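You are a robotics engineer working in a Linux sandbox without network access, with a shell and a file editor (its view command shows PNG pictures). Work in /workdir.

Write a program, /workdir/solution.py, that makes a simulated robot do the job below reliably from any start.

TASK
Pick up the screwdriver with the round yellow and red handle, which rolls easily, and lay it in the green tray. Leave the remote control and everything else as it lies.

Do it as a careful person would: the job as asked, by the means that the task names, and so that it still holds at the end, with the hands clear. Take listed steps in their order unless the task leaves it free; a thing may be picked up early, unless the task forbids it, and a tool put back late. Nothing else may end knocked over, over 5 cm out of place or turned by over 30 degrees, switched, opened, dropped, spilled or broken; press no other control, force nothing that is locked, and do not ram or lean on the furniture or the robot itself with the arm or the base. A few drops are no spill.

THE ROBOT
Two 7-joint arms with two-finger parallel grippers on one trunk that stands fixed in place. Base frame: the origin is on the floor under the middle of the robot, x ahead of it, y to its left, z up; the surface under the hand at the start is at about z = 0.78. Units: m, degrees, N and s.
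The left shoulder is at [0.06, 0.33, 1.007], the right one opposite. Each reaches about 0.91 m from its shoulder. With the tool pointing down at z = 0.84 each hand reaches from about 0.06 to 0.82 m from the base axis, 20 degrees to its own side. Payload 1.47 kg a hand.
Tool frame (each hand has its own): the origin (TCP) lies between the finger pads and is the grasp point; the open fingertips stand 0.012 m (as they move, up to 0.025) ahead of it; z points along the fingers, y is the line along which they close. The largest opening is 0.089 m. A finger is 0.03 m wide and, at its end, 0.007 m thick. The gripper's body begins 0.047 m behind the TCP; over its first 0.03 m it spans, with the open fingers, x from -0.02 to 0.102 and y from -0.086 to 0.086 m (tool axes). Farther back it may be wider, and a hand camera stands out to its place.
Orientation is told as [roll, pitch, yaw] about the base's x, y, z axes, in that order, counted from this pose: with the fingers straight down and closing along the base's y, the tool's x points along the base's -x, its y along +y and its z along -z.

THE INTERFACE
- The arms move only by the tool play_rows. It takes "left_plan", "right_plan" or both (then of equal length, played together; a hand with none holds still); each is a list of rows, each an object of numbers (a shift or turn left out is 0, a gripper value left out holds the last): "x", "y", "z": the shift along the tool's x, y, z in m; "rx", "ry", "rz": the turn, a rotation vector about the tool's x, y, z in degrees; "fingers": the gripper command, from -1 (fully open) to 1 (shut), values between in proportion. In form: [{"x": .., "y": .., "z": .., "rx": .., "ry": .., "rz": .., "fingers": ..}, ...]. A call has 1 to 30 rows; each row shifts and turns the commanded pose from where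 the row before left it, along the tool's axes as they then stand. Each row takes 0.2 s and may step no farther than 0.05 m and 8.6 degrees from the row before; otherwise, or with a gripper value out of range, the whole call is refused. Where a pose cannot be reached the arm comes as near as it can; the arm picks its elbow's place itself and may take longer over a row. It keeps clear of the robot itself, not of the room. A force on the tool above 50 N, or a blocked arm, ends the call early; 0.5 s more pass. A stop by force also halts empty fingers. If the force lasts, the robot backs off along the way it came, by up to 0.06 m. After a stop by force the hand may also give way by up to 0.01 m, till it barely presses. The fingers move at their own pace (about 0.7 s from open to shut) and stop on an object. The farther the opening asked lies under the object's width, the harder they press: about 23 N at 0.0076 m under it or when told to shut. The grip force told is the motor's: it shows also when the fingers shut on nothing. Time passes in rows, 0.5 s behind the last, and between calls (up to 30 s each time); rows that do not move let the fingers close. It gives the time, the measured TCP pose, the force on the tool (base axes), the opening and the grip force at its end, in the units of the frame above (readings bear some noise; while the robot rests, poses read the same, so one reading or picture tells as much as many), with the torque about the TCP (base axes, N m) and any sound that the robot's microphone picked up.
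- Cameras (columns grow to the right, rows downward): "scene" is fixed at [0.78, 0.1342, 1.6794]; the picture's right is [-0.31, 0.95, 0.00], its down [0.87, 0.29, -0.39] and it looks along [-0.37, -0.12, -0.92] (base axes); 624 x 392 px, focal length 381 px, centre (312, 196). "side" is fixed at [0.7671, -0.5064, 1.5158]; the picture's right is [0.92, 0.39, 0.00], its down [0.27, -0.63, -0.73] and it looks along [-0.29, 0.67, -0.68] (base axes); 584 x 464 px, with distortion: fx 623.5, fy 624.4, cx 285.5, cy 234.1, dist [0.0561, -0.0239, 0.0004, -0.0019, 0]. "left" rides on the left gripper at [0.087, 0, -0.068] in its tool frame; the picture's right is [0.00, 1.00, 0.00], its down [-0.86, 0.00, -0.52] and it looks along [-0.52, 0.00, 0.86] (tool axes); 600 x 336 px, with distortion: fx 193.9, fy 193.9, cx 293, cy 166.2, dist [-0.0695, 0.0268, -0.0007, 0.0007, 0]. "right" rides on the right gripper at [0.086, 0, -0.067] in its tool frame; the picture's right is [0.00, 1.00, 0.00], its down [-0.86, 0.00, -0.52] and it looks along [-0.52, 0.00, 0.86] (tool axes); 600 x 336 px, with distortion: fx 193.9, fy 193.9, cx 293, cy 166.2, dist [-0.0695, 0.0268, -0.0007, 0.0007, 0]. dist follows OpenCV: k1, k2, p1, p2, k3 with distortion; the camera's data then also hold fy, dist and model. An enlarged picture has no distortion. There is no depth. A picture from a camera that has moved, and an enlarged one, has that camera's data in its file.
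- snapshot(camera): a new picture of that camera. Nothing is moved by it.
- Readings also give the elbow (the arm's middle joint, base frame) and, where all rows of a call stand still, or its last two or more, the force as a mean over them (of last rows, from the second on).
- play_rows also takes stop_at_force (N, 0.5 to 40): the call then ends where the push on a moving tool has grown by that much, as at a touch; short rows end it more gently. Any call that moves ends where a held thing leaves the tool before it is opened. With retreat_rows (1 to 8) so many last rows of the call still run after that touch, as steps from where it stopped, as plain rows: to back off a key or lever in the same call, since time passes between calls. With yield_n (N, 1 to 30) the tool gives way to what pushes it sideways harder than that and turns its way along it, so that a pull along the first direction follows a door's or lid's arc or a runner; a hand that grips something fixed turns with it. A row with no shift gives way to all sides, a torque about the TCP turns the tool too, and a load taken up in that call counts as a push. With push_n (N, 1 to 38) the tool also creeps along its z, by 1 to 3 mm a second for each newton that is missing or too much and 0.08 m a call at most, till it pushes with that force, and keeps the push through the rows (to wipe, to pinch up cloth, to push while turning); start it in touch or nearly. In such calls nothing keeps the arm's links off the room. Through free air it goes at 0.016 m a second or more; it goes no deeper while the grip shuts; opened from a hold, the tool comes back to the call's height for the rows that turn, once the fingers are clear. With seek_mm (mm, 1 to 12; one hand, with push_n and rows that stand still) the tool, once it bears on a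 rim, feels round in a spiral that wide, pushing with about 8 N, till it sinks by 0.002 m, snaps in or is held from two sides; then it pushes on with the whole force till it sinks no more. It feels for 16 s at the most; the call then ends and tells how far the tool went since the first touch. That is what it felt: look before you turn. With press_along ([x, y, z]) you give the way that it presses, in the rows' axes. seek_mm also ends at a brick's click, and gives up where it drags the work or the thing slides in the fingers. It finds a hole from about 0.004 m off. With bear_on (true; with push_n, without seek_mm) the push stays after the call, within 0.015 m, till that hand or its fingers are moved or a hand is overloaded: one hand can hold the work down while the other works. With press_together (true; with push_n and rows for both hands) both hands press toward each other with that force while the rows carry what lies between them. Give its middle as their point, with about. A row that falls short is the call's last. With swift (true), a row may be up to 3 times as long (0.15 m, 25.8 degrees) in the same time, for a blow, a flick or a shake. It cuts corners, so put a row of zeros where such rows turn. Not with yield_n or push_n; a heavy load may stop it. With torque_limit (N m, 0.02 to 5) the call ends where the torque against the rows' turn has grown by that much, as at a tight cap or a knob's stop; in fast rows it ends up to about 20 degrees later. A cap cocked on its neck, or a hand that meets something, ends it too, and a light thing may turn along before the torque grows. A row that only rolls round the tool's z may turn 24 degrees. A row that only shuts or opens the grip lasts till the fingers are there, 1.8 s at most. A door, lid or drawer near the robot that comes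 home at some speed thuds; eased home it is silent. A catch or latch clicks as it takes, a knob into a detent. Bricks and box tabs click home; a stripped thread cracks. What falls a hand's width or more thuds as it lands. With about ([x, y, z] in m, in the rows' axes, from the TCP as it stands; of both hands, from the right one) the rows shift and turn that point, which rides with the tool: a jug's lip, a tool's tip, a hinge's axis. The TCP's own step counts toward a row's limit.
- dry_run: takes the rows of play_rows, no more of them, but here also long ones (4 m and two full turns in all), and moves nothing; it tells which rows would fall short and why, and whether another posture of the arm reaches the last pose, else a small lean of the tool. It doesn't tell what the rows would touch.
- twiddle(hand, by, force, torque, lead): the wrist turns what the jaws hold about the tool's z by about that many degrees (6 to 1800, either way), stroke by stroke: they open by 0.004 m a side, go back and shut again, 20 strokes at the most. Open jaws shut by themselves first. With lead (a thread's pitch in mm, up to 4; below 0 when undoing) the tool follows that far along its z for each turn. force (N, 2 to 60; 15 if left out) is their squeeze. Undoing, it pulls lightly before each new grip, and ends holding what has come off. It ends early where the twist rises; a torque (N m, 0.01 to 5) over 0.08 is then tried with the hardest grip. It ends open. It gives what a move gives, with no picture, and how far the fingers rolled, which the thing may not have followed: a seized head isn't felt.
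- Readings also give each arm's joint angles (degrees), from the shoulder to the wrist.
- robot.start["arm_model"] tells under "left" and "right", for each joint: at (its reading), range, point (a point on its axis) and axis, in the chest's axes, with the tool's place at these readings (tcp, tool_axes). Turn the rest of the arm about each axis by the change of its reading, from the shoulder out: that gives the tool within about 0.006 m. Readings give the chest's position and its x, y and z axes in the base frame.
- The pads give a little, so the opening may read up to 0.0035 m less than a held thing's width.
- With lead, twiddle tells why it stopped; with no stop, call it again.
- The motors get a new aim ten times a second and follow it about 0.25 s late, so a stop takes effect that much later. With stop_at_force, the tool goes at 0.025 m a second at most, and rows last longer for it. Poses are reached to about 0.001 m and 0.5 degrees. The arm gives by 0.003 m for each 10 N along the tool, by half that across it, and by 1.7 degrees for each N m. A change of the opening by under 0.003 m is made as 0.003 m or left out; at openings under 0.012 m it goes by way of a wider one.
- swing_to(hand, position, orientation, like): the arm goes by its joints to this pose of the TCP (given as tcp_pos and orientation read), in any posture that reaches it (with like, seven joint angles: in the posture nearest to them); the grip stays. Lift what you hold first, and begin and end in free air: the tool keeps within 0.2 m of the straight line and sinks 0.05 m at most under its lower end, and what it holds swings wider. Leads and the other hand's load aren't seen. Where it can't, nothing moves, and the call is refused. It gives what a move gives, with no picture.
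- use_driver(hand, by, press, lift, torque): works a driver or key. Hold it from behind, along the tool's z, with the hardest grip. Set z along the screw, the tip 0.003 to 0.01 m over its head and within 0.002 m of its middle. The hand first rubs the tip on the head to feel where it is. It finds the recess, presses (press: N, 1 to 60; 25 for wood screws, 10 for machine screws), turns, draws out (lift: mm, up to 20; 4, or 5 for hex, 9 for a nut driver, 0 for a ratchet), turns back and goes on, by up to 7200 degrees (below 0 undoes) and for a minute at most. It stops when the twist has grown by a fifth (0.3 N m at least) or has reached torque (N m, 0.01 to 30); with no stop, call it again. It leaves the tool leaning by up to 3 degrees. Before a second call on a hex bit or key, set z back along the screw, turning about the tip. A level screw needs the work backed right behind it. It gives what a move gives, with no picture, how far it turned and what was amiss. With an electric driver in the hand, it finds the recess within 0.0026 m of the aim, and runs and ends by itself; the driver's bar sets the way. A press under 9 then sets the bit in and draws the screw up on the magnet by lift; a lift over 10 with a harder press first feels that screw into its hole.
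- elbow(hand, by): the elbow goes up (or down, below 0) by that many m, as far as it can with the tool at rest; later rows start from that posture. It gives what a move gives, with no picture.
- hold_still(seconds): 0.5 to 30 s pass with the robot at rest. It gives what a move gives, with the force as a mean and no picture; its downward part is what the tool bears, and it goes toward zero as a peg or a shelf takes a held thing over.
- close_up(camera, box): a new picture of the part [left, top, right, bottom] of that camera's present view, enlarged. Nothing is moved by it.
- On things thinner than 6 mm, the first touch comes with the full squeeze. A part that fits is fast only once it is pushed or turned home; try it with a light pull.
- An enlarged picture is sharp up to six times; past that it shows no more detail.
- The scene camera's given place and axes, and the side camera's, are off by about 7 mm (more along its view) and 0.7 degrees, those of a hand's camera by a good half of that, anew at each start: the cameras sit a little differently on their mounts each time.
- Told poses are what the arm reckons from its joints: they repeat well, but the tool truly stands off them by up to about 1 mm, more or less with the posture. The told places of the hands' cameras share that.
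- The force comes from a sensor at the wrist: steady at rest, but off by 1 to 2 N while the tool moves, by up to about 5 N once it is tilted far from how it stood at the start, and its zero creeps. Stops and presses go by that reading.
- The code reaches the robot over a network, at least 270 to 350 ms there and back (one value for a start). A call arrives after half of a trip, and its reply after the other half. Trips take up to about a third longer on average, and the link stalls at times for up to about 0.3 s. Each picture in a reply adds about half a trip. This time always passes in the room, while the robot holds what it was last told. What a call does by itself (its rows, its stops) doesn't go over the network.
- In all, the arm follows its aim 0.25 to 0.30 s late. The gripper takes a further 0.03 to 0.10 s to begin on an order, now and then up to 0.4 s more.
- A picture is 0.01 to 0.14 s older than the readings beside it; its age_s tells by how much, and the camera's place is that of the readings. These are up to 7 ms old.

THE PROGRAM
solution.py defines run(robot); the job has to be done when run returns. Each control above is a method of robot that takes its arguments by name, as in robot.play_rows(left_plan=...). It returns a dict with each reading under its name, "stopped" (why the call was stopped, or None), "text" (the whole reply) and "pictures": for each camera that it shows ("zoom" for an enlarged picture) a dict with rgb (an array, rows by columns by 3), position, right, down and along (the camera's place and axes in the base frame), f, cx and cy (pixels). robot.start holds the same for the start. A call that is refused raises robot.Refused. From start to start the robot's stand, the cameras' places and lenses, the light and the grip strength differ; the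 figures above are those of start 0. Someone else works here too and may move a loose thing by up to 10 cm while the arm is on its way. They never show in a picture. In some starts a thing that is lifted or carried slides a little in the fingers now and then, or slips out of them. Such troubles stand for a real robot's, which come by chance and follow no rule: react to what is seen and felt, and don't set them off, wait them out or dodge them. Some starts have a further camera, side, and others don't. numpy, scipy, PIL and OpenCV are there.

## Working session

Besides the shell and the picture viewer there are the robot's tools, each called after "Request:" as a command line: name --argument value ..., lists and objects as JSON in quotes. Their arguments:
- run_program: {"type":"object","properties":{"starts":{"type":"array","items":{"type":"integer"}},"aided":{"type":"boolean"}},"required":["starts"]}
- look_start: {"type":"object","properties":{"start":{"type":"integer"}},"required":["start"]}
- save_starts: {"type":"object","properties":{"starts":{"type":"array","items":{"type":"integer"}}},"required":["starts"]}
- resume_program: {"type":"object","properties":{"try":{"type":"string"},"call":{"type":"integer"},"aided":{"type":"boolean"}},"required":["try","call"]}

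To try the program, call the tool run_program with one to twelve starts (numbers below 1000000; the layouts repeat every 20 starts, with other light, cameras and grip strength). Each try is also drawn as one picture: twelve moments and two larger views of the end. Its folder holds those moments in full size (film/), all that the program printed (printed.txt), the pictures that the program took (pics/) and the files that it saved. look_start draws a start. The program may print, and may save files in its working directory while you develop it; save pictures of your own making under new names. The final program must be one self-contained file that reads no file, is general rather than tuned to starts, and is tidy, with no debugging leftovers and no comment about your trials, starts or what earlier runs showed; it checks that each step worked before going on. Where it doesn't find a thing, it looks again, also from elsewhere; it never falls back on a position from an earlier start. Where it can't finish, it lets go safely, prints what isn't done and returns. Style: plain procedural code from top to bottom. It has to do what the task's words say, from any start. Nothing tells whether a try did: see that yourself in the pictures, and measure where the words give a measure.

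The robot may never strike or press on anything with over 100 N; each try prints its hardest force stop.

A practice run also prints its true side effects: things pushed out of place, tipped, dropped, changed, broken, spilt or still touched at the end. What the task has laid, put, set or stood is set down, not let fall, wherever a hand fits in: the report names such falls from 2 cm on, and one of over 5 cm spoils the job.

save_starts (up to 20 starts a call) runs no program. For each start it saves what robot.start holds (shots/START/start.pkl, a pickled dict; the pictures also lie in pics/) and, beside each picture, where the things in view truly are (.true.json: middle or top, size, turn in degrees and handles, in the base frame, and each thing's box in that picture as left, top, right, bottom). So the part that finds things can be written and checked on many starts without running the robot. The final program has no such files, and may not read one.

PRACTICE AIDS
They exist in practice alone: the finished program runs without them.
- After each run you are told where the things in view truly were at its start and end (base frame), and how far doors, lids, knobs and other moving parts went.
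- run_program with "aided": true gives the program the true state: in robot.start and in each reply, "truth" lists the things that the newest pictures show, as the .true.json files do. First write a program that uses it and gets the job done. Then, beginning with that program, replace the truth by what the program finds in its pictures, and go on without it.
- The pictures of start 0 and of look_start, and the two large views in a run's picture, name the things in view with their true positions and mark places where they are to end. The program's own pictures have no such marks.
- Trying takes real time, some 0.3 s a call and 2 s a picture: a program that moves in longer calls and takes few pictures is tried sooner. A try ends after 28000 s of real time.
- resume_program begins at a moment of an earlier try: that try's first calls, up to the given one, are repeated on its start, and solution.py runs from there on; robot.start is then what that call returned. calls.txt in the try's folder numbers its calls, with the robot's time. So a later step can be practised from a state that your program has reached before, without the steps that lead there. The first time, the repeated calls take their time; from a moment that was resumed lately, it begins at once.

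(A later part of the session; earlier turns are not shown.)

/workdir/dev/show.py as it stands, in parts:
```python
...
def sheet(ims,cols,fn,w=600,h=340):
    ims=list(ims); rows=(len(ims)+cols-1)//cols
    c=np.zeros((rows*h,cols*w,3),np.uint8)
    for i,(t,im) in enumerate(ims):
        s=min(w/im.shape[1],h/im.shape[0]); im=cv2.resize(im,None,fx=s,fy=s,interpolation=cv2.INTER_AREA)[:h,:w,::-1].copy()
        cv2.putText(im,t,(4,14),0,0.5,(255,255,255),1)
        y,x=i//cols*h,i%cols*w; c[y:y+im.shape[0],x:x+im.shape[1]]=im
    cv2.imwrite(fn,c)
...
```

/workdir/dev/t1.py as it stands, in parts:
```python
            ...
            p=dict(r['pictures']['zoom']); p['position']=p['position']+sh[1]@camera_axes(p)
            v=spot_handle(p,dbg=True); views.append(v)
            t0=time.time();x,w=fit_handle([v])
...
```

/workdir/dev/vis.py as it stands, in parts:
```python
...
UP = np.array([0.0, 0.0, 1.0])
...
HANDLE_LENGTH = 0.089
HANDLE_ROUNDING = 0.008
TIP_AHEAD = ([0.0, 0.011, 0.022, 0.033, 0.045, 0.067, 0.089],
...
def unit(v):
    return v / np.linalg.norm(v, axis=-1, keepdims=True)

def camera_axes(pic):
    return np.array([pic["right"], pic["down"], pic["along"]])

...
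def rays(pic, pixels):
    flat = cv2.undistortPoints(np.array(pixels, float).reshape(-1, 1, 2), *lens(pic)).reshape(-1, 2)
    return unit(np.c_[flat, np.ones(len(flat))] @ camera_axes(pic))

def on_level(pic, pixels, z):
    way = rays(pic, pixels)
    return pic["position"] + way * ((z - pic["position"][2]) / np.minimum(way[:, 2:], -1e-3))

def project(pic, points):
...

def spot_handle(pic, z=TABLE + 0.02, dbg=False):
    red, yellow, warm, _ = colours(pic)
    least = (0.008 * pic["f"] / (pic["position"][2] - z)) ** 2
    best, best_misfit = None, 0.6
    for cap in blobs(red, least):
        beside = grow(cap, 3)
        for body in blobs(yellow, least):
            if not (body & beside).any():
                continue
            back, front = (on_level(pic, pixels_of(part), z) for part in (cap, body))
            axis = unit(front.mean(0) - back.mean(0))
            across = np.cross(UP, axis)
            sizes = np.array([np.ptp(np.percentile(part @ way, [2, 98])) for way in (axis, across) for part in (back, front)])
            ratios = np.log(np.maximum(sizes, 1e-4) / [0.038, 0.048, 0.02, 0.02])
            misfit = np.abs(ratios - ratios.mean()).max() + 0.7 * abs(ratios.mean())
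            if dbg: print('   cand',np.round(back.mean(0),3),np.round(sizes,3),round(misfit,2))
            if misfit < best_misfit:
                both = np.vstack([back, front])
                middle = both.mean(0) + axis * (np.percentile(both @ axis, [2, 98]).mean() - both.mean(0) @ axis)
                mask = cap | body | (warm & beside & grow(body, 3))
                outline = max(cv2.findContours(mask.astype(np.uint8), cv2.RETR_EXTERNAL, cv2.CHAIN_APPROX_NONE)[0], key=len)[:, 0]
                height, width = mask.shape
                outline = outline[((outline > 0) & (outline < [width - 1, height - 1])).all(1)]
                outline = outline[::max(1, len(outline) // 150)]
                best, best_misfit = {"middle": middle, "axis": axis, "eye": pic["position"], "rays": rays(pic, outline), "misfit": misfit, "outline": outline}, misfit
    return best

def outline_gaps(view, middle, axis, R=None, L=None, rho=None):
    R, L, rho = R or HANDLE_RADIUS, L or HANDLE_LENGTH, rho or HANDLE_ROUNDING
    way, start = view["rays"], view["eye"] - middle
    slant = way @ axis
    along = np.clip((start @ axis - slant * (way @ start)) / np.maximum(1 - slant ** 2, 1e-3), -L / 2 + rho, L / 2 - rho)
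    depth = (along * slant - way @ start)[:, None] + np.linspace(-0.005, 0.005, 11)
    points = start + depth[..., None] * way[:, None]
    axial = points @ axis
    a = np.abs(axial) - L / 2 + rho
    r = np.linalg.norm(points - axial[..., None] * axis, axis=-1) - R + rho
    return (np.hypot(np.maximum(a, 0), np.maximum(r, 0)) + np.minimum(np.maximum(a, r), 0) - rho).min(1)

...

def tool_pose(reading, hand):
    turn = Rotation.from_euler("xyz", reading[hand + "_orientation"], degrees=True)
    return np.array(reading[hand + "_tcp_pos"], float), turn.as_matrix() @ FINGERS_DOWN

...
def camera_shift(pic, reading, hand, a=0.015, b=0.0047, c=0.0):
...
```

View /workdir/dev/v.png

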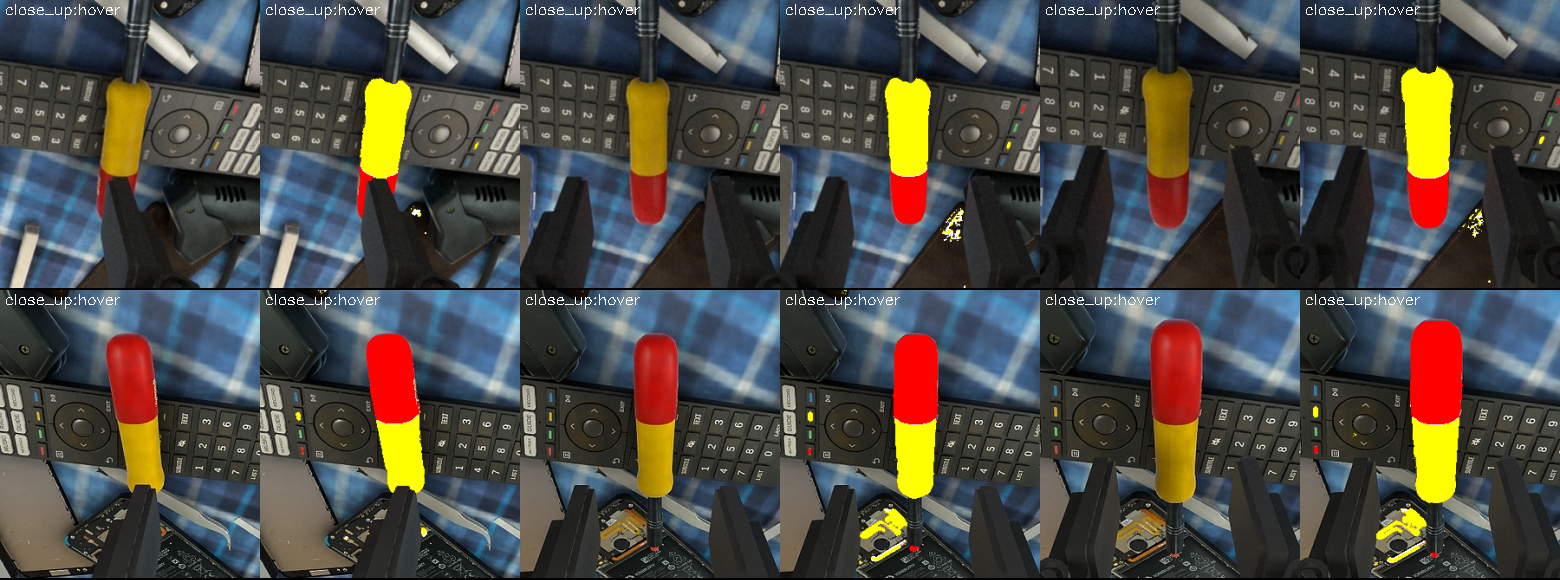

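```bash
cd /workdir; sed -i 's/v=spot_handle(p,dbg=True); views.append(v)/v=spot_handle(p)\n            if v is None: continue\n            views.append(v)/' dev/t1.py; python3 dev/t1.py 2>&1; python3 - <<'E'
import pickle
for run in ('runs/003_start1','runs/003_start2','runs/003_start3'):
    L=pickle.load(open(run+'/log.pkl','rb'))
    h='left' if run.endswith('3') else 'right'
    print([r[h+'_width'] for n,k,r in L if h+'_width' in r])
E
```

```text
runs/003_start1 0.089 [ 7.23  8.58 12.53] 5.34
runs/003_start1 0.0621 [2.41 1.12 0.53] 0.01
runs/003_start1 0.0448 [2.37 1.09 1.06] 0.03
runs/003_start1 0.0221 [2.39 0.96 0.01] 0.03
  single close_up:hover 0.14 [-3.57 13.54 22.48] [104.96  11.71] [-2.24] 0.28 0.03
  single close_up:hover 0.16 [-2.8  11.59 15.68] [105.02   8.34] [-2.11] 0.32 0.03
  single close_up:down 0.25 [-32.47 127.18  85.6 ] [105.33  -0.  ] [-10.5] 0.0 0.06
  multi 2 [-1.43  5.21  6.57] [105.05   4.07] [-1.18] 0.43
  multi 3 [-0.34  0.89 -0.76] [105.05   0.29] [-0.68] 0.8
  multi 2 [-0.89  3.06  4.33] [105.     7.89] [ 0.    9.43 85.69  0.21] 0.39
  multi 3 [-0.1  -0.01 -0.48] [105.09   6.18] [ 0.01  9.73 87.67  0.  ] 0.52
runs/003_start2 0.0887 [ 4.18  7.62 16.49] 6.57
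runs/003_start2 0.062 [-1.86 -1.39  3.24] 0.01
runs/003_start2 0.045 [-1.97 -1.42  3.36] 0.02
runs/003_start2 0.022 [-1.95 -1.53  2.7 ] 0.02
  single close_up:hover 0.18 [-52.58  61.41 114.12] [118.13  44.24] [-10.24] 0.14 0.11
  single close_up:hover 0.14 [-4.08 14.94 24.53] [104.97  12.82] [-2.4] 0.3 0.02
  single close_up:hover 0.17 [-3.32 12.4  16.64] [104.99   8.91] [-2.23] 0.3 0.03
  single close_up:down 0.26 [-23.72 126.1   81.34] [104.85  -2.43] [-0.01] 0.02 0.06
  multi 2 [ 0.27 -0.19 -1.95] [105.15   0.29] [-0.33] 0.82
  multi 3 [ 0.13  0.08 -1.48] [104.94   0.1 ] [-0.49] 0.97
  multi 2 [ 0.23 -0.01 -2.21] [105.25   1.23] [-0.   10.16 82.94  1.55] 0.75
  multi 3 [ 0.19 -0.1  -1.89] [105.05   2.41] [ 0.01  9.98 83.76  0.87] 0.93
runs/003_start3 0.0889 [ 5.44  6.5  14.85] 7.71
runs/003_start3 0.0619 [-1.25 -4.53 -0.56] 0.03
runs/003_start3 0.0448 [-1.41 -4.62 -0.51] 0.06
runs/003_start3 0.022 [-1.42 -4.75 -1.21] 0.0
  single close_up:hover 0.15 [-0.58  0.39 -1.27] [105.55   1.43] [-0.35] 0.42 0.03
  single close_up:hover 0.13 [-0.42  0.25 -0.59] [105.05   1.62] [-0.47] 0.34 0.03
  single close_up:hover 0.16 [ 0.75 -3.09  6.42] [105.21  -3.78] [-1.09] 0.37 0.02
  single close_up:down 0.5 [  43.21 -109.19   82.84] [105.77  -0.35] [-0.01] 0.02 0.07
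  multi 2 [-0.54  0.57 -1.44] [105.32   1.49] [-0.34] 0.43
  multi 3 [-0.51  0.61 -1.51] [105.24   1.45] [-0.34] 0.45
  multi 2 [-0.67  1.12 -1.62] [105.17   0.3 ] [ 0.   10.15 90.22  8.36] 0.41
  multi 3 [-0.67  1.27 -1.76] [105.12   0.07] [-0.   10.15 90.47  8.37] 0.41
[0.089, 0.089, 0.089, 0.089, 0.089, 0.0621, 0.0448, 0.0221, 0.0442, 0.0442, 0.0442, 0.0442, 0.0442, 0.0442, 0.0208, 0.0208, 0.0208, 0.0208, 0.0355, 0.0355]
[0.0887, 0.0887, 0.0887, 0.0887, 0.0887, 0.062, 0.045, 0.022, 0.045, 0.045, 0.045, 0.045, 0.045, 0.045, 0.0208, 0.0208, 0.0208, 0.0208, 0.036, 0.036]
[0.0889, 0.0889, 0.0889, 0.0889, 0.0889, 0.0619, 0.0448, 0.022, 0.0441, 0.0441, 0.0441, 0.0441, 0.0441, 0.0441, 0.0206, 0.0206, 0.0206, 0.0206, 0.0357, 0.0357]
```

```bash
cd /workdir; cat > dev/t3.py <<'E'
import sys,json,pickle,time; sys.path.insert(0,'dev')
from vis import *
np.set_printoptions(precision=2,suppress=True,linewidth=200)
L=pickle.load(open('runs/002_start0/log.pkl','rb'))
p=L[0][2]['pictures']['zoom']
v=spot_handle(p,0.8078)
m,a=v['middle'],v['axis']; c=np.cross(UP,a)
S,T=np.meshgrid(np.arange(-0.055,0.115,0.0001),np.arange(-0.02,0.02,0.0001))
uv=project(p,m+S.reshape(-1,1)*a+T.reshape(-1,1)*c).reshape(*S.shape,2).astype(np.float32)
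im=cv2.remap(p['rgb'],uv[...,0],uv[...,1],cv2.INTER_CUBIC)
f=im.astype(float); ch=f[...,0]-f[...,2]
mask=ch>35
for i in range(80,1030,20):
    col=np.flatnonzero(mask[:,i])
    print(round(S[0,i]*1000,1), (np.ptp(col)+1)/20 if len(col) else 0, end=' | ')
for x in range(50,1700,100): cv2.line(im,(x,0),(x,20),(255,255,255),1)
cv2.imwrite('dev/v.png',im[:,:,::-1])
E
python3 dev/t3.py
```

```text
-47.0 0 | -45.0 4.45 | -43.0 7.65 | -41.0 9.05 | -39.0 9.6 | -37.0 10.05 | -35.0 10.1 | -33.0 10.25 | -31.0 10.3 | -29.0 10.4 | -27.0 10.5 | -25.0 10.5 | -23.0 10.55 | -21.0 10.55 | -19.0 10.6 | -17.0 10.65 | -15.0 10.65 | -13.0 10.65 | -11.0 10.65 | -9.0 10.75 | -7.0 10.85 | -5.0 10.7 | -3.0 10.55 | -1.0 10.55 | 1.0 10.45 | 3.0 10.4 | 5.0 10.3 | 7.0 10.3 | 9.0 10.3 | 11.0 10.25 | 13.0 10.2 | 15.0 10.2 | 17.0 10.15 | 19.0 10.1 | 21.0 10.1 | 23.0 10.1 | 25.0 10.05 | 27.0 10.05 | 29.0 10.1 | 31.0 10.15 | 33.0 10.5 | 35.0 10.85 | 37.0 10.95 | 39.0 10.75 | 41.0 10.1 | 43.0 8.65 | 45.0 0 | 47.0 0 | 
```

View /workdir/dev/v.png

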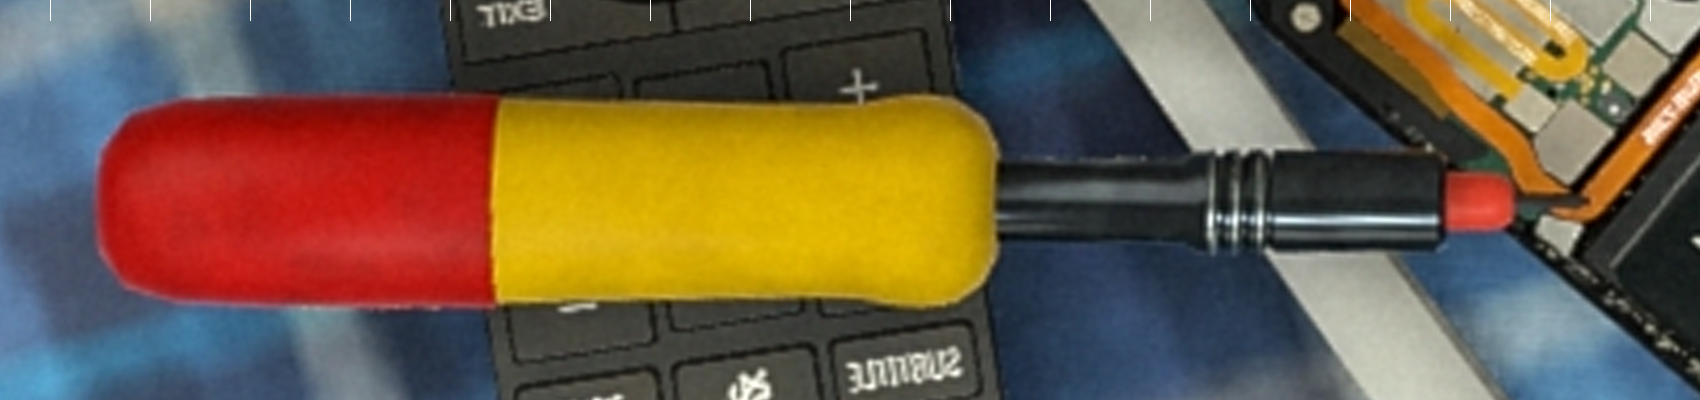

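```bash
cd /workdir; python3 - <<'E'
s=open('dev/vis.py').read()
a=s.index('def outline_gaps'); b=s.index('def tool_pose')
s=s[:a]+'''def outline_gaps(view, middle, axis, L=None, rho=None):
    L, rho = L or HANDLE_LENGTH, rho or HANDLE_ROUNDING
    way, start = view["rays"], view["eye"] - middle
    slant = way @ axis
    along = np.clip((start @ axis - slant * (way @ start)) / np.maximum(1 - slant ** 2, 1e-3), -L / 2 + rho, L / 2 - rho)
    depth = (along * slant - way @ start)[:, None] + np.linspace(-0.005, 0.005, 11)
    points = start + depth[..., None] * way[:, None]
    axial = points @ axis
    a = np.abs(axial) - L / 2 + rho
    r = np.linalg.norm(points - axial[..., None] * axis, axis=-1) - np.interp(axial, *HANDLE_PROFILE) + rho
    gaps = (np.hypot(np.maximum(a, 0), np.maximum(r, 0)) + np.minimum(np.maximum(a, r), 0) - rho).min(1)
    return gaps * np.linalg.norm(view["eye"] - view["middle"]) / np.linalg.norm(start)

def heading(yaw, pitch=0.0):
    return np.array([np.cos(yaw) * np.cos(pitch), np.sin(yaw) * np.cos(pitch), np.sin(pitch)])

def fit_handle(views, free=False):
    guess = views[-1]
    def errors(x):
        return np.concatenate([outline_gaps(v, x[:3], heading(x[3], x[4]), *x[6:]) - x[5] for v in views] + [[x[4] * 0.002, x[5]]])
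    x = np.r_[guess["middle"], np.arctan2(guess["axis"][1], guess["axis"][0]), 0, 0]
    if free: x = np.r_[x, HANDLE_LENGTH, HANDLE_ROUNDING]
    for loss, scale in (("soft_l1", 0.002), ("cauchy", 0.0005)):
        x = least_squares(errors, x, loss=loss, f_scale=scale, x_scale=([0.01, 0.01, 0.01, 0.2, 0.2, 0.01, .01, .01, .01])[:len(x)], max_nfev=40).x
    worst = max(np.percentile(np.abs(outline_gaps(v, x[:3], heading(x[3], x[4]), *x[6:]) - x[5]), 70) for v in views)
    return x, worst

'''+s[b:]
s=s.replace('HANDLE_ROUNDING = 0.008','HANDLE_ROUNDING = 0.0072\nHANDLE_PROFILE = ([-0.037, -0.025, -0.008, 0.005, 0.030, 0.036], [0.0098, 0.0102, 0.0104, 0.0100, 0.0097, 0.0106])')
s=s.replace('''                outline = outline[::max''','''                spots = on_level(pic, outline, z) - middle
                outline = outline[(spots @ axis < 0.02) | (np.abs(spots @ across) > 0.0065)]
                outline = outline[::max''')
open('dev/vis.py','w').write(s)
E
python3 dev/t1.py
```

```text
runs/003_start1 0.089 [ 7.23  8.58 12.53] 5.34
runs/003_start1 0.0621 [2.41 1.12 0.53] 0.01
runs/003_start1 0.0448 [2.37 1.09 1.06] 0.03
runs/003_start1 0.0221 [2.39 0.96 0.01] 0.03
  single close_up:hover 0.14 [-2.47  8.92 14.66] [105.     8.64] [-1.47] 0.29 0.02
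  single close_up:hover 0.16 [-1.69  6.94  9.37] [105.05   5.88] [-1.33] 0.25 0.02
  single close_up:down 0.25 [-2.75 11.29 11.16] [105.14   6.7 ] [-2.33] 0.42 0.02
  multi 2 [-0.9   3.13  3.93] [105.05   3.48] [-0.62] 0.43
  multi 3 [-0.23  0.46 -0.61] [105.15   1.38] [-0.24] 0.59
  multi 2 [-0.35  0.85  1.42] [105.07   5.31] [-0.44 94.11  7.87] 0.37
  multi 3 [ 0.03 -0.51 -0.94] [105.11   4.26] [-0.31 92.25  5.84] 0.47
runs/003_start2 0.0887 [ 4.18  7.62 16.49] 6.57
runs/003_start2 0.062 [-1.86 -1.39  3.24] 0.01
runs/003_start2 0.045 [-1.97 -1.42  3.36] 0.02
runs/003_start2 0.022 [-1.95 -1.53  2.7 ] 0.02
  single close_up:hover 0.18 [-4.49  4.71  9.24] [107.27   7.41] [-0.83] 0.65 0.03
  single close_up:hover 0.14 [-2.53  9.41 15.77] [104.92   9.68] [-1.6] 0.31 0.02
  single close_up:hover 0.17 [-2.    7.62 10.43] [104.97   6.58] [-1.49] 0.25 0.03
  single close_up:down 0.26 [-3.17 12.42 11.91] [105.01   6.89] [-2.62] 0.36 0.06
  multi 2 [ 0.6  -0.94 -2.52] [105.37   1.21] [0.21] 0.7
  multi 3 [ 0.31 -0.51 -1.72] [105.09   1.07] [-0.03] 0.87
  multi 2 [ 0.61 -0.98 -2.77] [105.39   1.84] [ 0.18 85.14  3.04] 0.71
  multi 3 [ 0.42 -0.89 -2.34] [105.04   3.35] [-0.08 85.41  0.54] 0.99
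runs/003_start3 0.0889 [ 5.44  6.5  14.85] 7.71
runs/003_start3 0.0619 [-1.25 -4.53 -0.56] 0.03
runs/003_start3 0.0448 [-1.41 -4.62 -0.51] 0.06
runs/003_start3 0.022 [-1.42 -4.75 -1.21] 0.0
  single close_up:hover 0.15 [-0.09  2.28 -5.12] [105.59   1.65] [0.39] 0.35 0.02
  single close_up:hover 0.13 [-1.27  3.   -7.45] [104.95   3.74] [0.49] 0.32 0.03
  single close_up:hover 0.16 [ 0.38 -2.05  4.48] [105.31  -3.83] [-0.61] 0.34 0.03
  single close_up:down 0.5 [0.88 0.64 3.59] [102.03  15.21] [0.17] 1.94 0.06
  multi 2 [-0.59  0.87 -1.93] [105.1   -0.25] [0.11] 0.37
  multi 3 [-0.57  0.96 -2.07] [105.12  -0.18] [0.11] 0.39
  multi 2 [-0.59  0.84 -1.85] [105.15   0.15] [ 0.13 89.45  8.09] 0.37
  multi 3 [-0.59  1.03 -2.04] [105.12  -0.  ] [ 0.12 89.72  8.08] 0.38
```

```bash
cd /workdir; cat > dev/t4.py <<'E'
import sys,json,pickle,time; sys.path.insert(0,'dev')
from vis import *; from show import sheet
ims=[]
for run in ('runs/003_start1','runs/003_start2','runs/003_start3'):
    L=pickle.load(open(run+'/log.pkl','rb'))
    t=[t for t in L[0][2]['truth'] if 'screwdriver' in t['name']][0]
    u=heading(np.radians(t['yaw'])); truth=np.array(t['centre'])+u*(0.074-0.0445); truth[2]=0.8077
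    last=None; sh=[]; k=0
    for name,kw,r in L:
        if 'left_tcp_pos' in r: last=r
        if name=='close_up:fingers':
            s,miss=camera_shift(r['pictures']['zoom'],last,kw['camera']); sh.append(s)
        if name in('close_up:hover',):
            k+=1
            if k==1: continue
            p=dict(r['pictures']['zoom']); p['position']=p['position']+sh[1]@camera_axes(p)
            v=spot_handle(p)
            c=v['outline'].mean(0).astype(int); x0,y0=c[0]-45,max(0,c[1]-115); Z=4
            im=cv2.resize(p['rgb'][y0:y0+230,x0:x0+90],None,fx=Z,fy=Z,interpolation=cv2.INTER_CUBIC)
            yy,xx=np.mgrid[:im.shape[0],:im.shape[1]]
            px=np.c_[(xx.ravel()+.5)/Z-.5+x0,(yy.ravel()+.5)/Z-.5+y0]
            g=outline_gaps(dict(v,rays=rays(p,px)),truth,-u).reshape(xx.shape)
            im[np.abs(g)<0.00005]=(0,255,255)
            for q in v['outline']: cv2.circle(im,tuple(((q-[x0,y0]+.5)*Z).astype(int)),1,(255,255,255),-1)
            ims.append((run[-6:],im))
sheet(ims,6,'dev/v.png',300,770)
E
python3 dev/t4.py
```

```text
(no output)
```

View /workdir/dev/v.png

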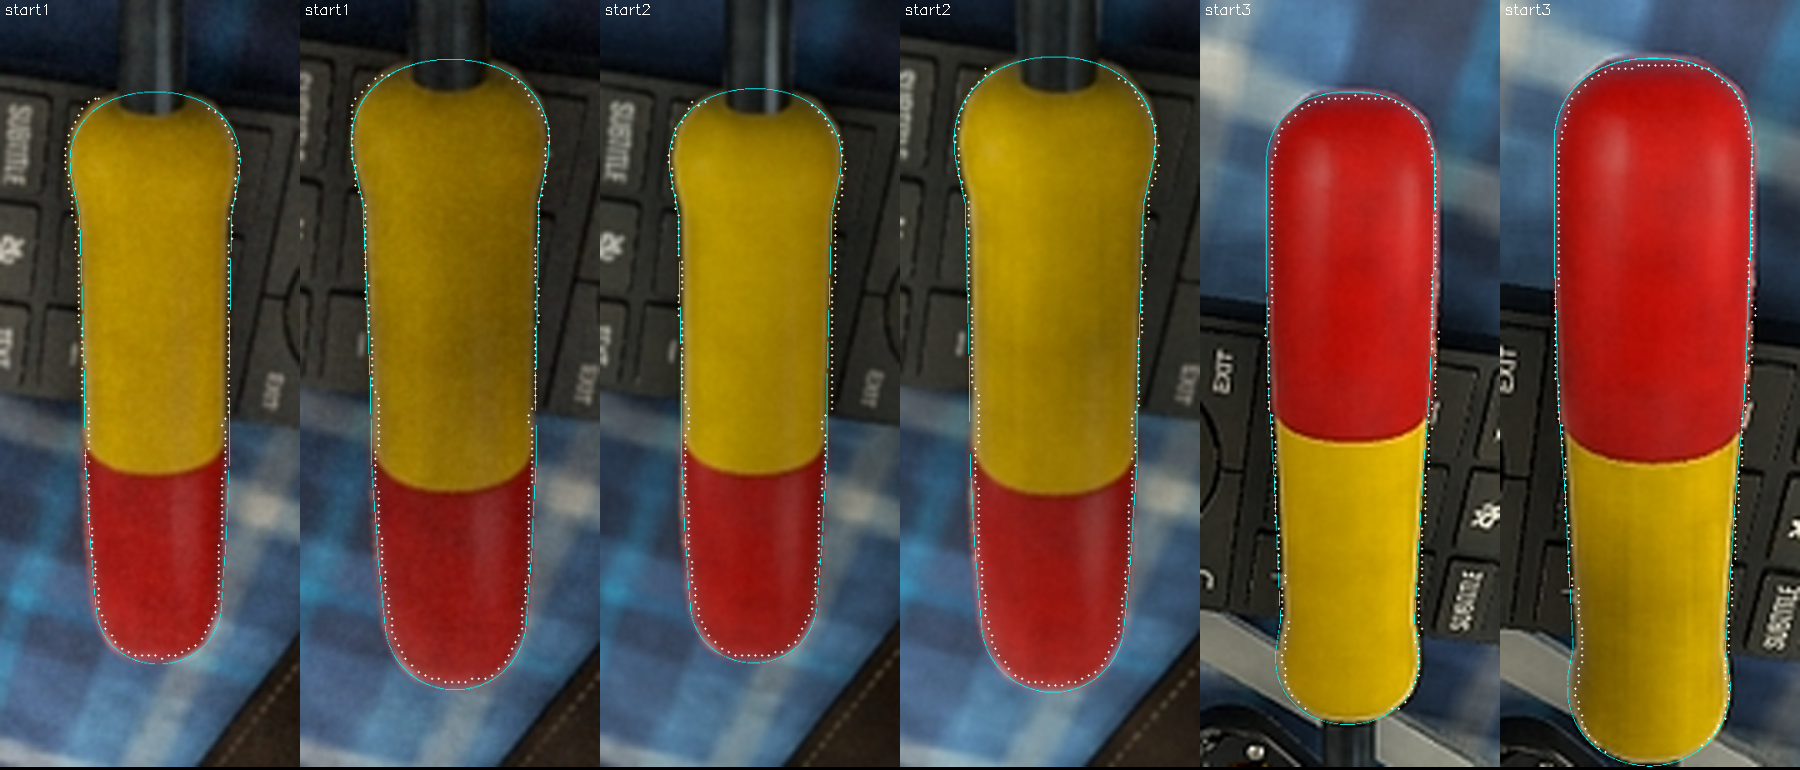

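```bash
cd /workdir; python3 - <<'E'
s=open('dev/vis.py').read()
a=s.index('def spot_handle')
s=s[:a]+'''def sharp_outline(pic, mask):
    """Points on the mask's outline, each moved across it to where the colour changes fastest."""
    ring = max(cv2.findContours(mask.astype(np.uint8), cv2.RETR_EXTERNAL, cv2.CHAIN_APPROX_NONE)[0], key=len)[:, 0]
    outward = unit((np.roll(ring, -4, 0) - np.roll(ring, 4, 0))[:, ::-1] * [-1, 1] + 1e-6)
    steps = np.arange(-2.5, 4.6, 0.25)
    spots = (ring[:, None] + steps[:, None] * outward[:, None]).astype(np.float32)
    rgb = cv2.GaussianBlur(pic["rgb"].astype(np.float32), (0, 0), 0.7)
    across = cv2.remap(rgb, spots[..., 0], spots[..., 1], cv2.INTER_CUBIC)
    MODE
    points = ring + steps[2:-2][change.argmax(1)][:, None] * outward
    inside = ((ring > 4) & (ring < np.array(mask.shape[::-1]) - 5)).all(1)
    return points[inside][::max(1, len(ring) // 150)]

'''+s[a:]
a=s.index('                outline = max(cv2.find'); b=s.index('                spots = on_level')
s=s[:a]+'                outline = sharp_outline(pic, mask)\n'+s[b:]
s=s.replace('                outline = outline[::max(1, len(outline) // 150)]\n','')
open('dev/vis_t.py','w').write(s)
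E
for m in 'change = np.linalg.norm(across[:, 4:] - across[:, :-4], axis=2)' 'warmth = np.log(across.clip(0) + 30) @ [1, 0, -1]; change = warmth[:, :-4] - warmth[:, 4:]' 'warmth = across @ [1, 0, -1]; change = warmth[:, :-4] - warmth[:, 4:]'; do echo "== $m"; python3 - "$m" <<'E'
import sys
open('dev/vis.py','w').write(open('dev/vis_t.py').read().replace('MODE',sys.argv[1]))
E
python3 dev/t1.py | grep -v ^runs; done
```

```text
== change = np.linalg.norm(across[:, 4:] - across[:, :-4], axis=2)
  single close_up:hover 0.14 [-0.63  1.04  0.48] [104.92  -0.23] [-0.24] 0.16 0.02
  single close_up:hover 0.16 [-0.27  0.67 -0.37] [104.96  -0.58] [-0.19] 0.18 0.06
  single close_up:down 0.25 [-0.17  0.51 -1.1 ] [105.08  -0.45] [-0.12] 0.19 0.02
  multi 2 [-0.36  0.49 -0.62] [104.95  -0.77] [-0.16] 0.24
  multi 3 [-0.14 -0.14 -1.72] [105.    -1.16] [-0.05] 0.3
  multi 2 [-0.21 -0.1  -1.27] [104.95  -0.31] [-0.12 90.77  7.88] 0.24
  multi 3 [-0.05 -0.47 -1.81] [104.99  -0.25] [-0.06 91.35  8.08] 0.26
  single close_up:hover 0.18 [-0.06 -0.15 -1.76] [104.88   1.04] [0.03] 0.5 0.04
  single close_up:hover 0.14 [ 0.3  -1.08 -3.24] [104.48  -2.01] [0.11] 0.17 0.02
  single close_up:hover 0.17 [-4.85 18.16 12.76] [104.53  -4.18] [-1.74] 0.41 0.06
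  single close_up:down 0.26 [-0.06  1.41  0.06] [104.83  -0.31] [-0.33] 0.19 0.02
  multi 2 [ 0.12 -0.44 -1.88] [104.5   -0.83] [0.03] 0.53
  multi 3 [ 0.16 -0.48 -1.92] [104.52  -1.03] [0.02] 0.56
  multi 2 [ 0.15 -0.53 -1.93] [104.51  -0.63] [ 0.04 90.22  7.99] 0.51
  multi 3 [ 0.19 -0.56 -1.96] [104.54  -0.86] [ 0.02 90.45  8.17] 0.53
  single close_up:hover 0.15 [-1.74 -3.7   6.85] [103.56  -5.33] [-0.58] 0.23 0.02
  single close_up:hover 0.13 [ 0.71 -3.57  7.66] [105.    -5.11] [-0.75] 0.23 0.02
  single close_up:hover 0.16 [ 0.94 -3.81  7.08] [105.05  -4.51] [-0.82] 0.22 0.02
  single close_up:down 0.5 [0.94 0.55 3.27] [101.58  17.42] [0.62] 2.27 0.07
  multi 2 [-0.47  0.08 -1.44] [104.93  -0.16] [0.05] 0.31
  multi 3 [-0.43  0.16 -1.62] [104.95   0.07] [0.06] 0.39
  multi 2 [-0.6   0.7  -1.62] [104.79  -1.08] [ 0.04 90.85  7.65] 0.28
  multi 3 [-0.6   0.94 -1.84] [104.82  -1.1 ] [ 0.06 91.2   7.57] 0.34
== warmth = np.log(across.clip(0) + 30) @ [1, 0, -1]; change = warmth[:, :-4] - warmth[:, 4:]
  single close_up:hover 0.14 [-1.21  2.68  4.5 ] [105.37   2.99] [-0.73] 0.47 0.02
  single close_up:hover 0.16 [ 0.78 -3.72 -6.53] [104.89  -4.11] [0.09] 0.47 0.02
  single close_up:down 0.25 [-3.68 13.74  2.8 ] [104.98  -9.1 ] [-1.31] 0.7 0.07
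  multi 2 [-0.46  0.37  0.14] [105.2    0.44] [-0.39] 0.63
  multi 3 [-0.26 -0.24 -0.91] [105.23  -0.26] [-0.33] 0.61
  multi 2 [-0.56  0.85  0.97] [105.18   0.86] [-0.44 94.26 11.19] 0.6
  multi 3 [-0.31 -0.   -0.5 ] [105.2  -0. ] [-0.36 92.04  9.46] 0.61
  single close_up:hover 0.18 [-0.13 -0.82 -1.37] [105.96   2.41] [-0.02] 1.01 0.03
  single close_up:hover 0.14 [-1.44  5.55 10.32] [104.69   7.21] [-1.01] 0.47 0.02
  single close_up:hover 0.17 [ 0.41 -1.77 -2.77] [104.94  -1.12] [-0.12] 0.41 0.02
  single close_up:down 0.26 [-0.31  1.45  1.14] [104.94   1.14] [-0.53] 0.53 0.03
  multi 2 [ 0.8  -2.29 -3.64] [104.91   0.38] [0.21] 1.15
  multi 3 [ 0.44 -1.74 -2.67] [104.97  -0.28] [-0.03] 1.12
  multi 2 [ 0.83 -2.4  -3.5 ] [104.92   1.06] [ 0.23 95.21 11.77] 1.22
  multi 3 [ 0.41 -1.62 -2.54] [104.95  -0.45] [-0.03 90.02  8.24] 1.09
  single close_up:hover 0.15 [-1.05 -0.91  0.63] [104.33  -3.98] [-0.16] 0.61 0.02
  single close_up:hover 0.13 [-0.65  0.68 -2.06] [104.85  -2.68] [0.28] 0.51 0.03
  single close_up:hover 0.16 [-0.11 -0.52  0.78] [105.07  -3.76] [0.01] 0.47 0.02
  single close_up:down 0.5 [ 1.67 -0.91  6.77] [101.26  14.19] [0.14] 2.09 0.05
  multi 2 [-0.64  0.67 -2.31] [104.79  -2.19] [0.2] 0.59
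  multi 3 [-0.61  0.82 -2.48] [104.89  -1.91] [0.24] 0.59
  multi 2 [-0.59  0.47 -2.13] [104.83  -1.53] [ 0.24 88.97  8.01] 0.59
  multi 3 [-0.56  0.63 -2.32] [104.91  -1.27] [ 0.27 89.07  8.1 ] 0.59
== warmth = across @ [1, 0, -1]; change = warmth[:, :-4] - warmth[:, 4:]
  single close_up:hover 0.14 [-0.07 -1.39 -3.71] [104.97  -2.73] [0.04] 0.19 0.02
  single close_up:hover 0.16 [ 0.35 -1.95 -4.12] [104.99  -2.96] [0.13] 0.19 0.02
  single close_up:down 0.25 [-4.72 17.89  8.01] [105.11  -4.91] [-1.69] 0.4 0.05
  multi 2 [-0.01 -1.02 -2.79] [104.96  -2.18] [-0.02] 0.27
  multi 3 [-0.07 -0.61 -1.92] [104.97  -1.45] [-0.08] 0.29
  multi 2 [-0.07 -0.76 -2.45] [104.96  -2.3 ] [-0.04 89.33  7.72] 0.26
  multi 3 [-0.11 -0.44 -1.71] [104.98  -1.62] [-0.09 91.05  9.02] 0.3
  single close_up:hover 0.18 [ 0.78 -1.42 -3.33] [104.25  -1.09] [0.12] 0.3 0.04
  single close_up:hover 0.14 [ 0.65 -2.08 -4.63] [104.63  -2.88] [0.13] 0.18 0.02
  single close_up:hover 0.17 [ 0.78 -2.52 -4.59] [104.66  -2.99] [0.19] 0.2 0.02
  single close_up:down 0.26 [-4.19 16.23  5.81] [104.63  -5.59] [-1.4] 0.55 0.05
  multi 2 [ 0.26 -0.8  -2.  ] [104.55  -0.8 ] [-0.02] 0.29
  multi 3 [ 0.27 -0.79 -1.92] [104.59  -1.1 ] [-0.04] 0.35
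  multi 2 [ 0.32 -0.97 -2.11] [104.58  -0.38] [-0.03 89.8   7.4 ] 0.3
  multi 3 [ 0.3  -0.87 -1.96] [104.6   -0.94] [-0.04 89.61  7.5 ] 0.33
  single close_up:hover 0.15 [-1.88 -4.28  7.95] [103.31  -6.15] [-0.75] 0.2 0.02
  single close_up:hover 0.13 [ 0.81 -3.79  8.33] [105.11  -5.67] [-0.89] 0.15 0.02
  single close_up:hover 0.16 [ 0.98 -3.81  7.1 ] [105.11  -4.89] [-0.92] 0.16 0.02
  single close_up:down 0.5 [1.16 0.22 3.94] [101.48  17.57] [0.47] 2.15 0.06
  multi 2 [-0.46  0.13 -1.56] [104.97  -0.1 ] [-0.02] 0.29
  multi 3 [-0.41  0.22 -1.74] [104.99   0.07] [-0.01] 0.35
  multi 2 [-0.54  0.52 -1.68] [104.87  -0.9 ] [-0.04 90.02  7.17] 0.29
  multi 3 [-0.52  0.72 -1.88] [104.9   -0.95] [-0.02 90.26  7.08] 0.29
```

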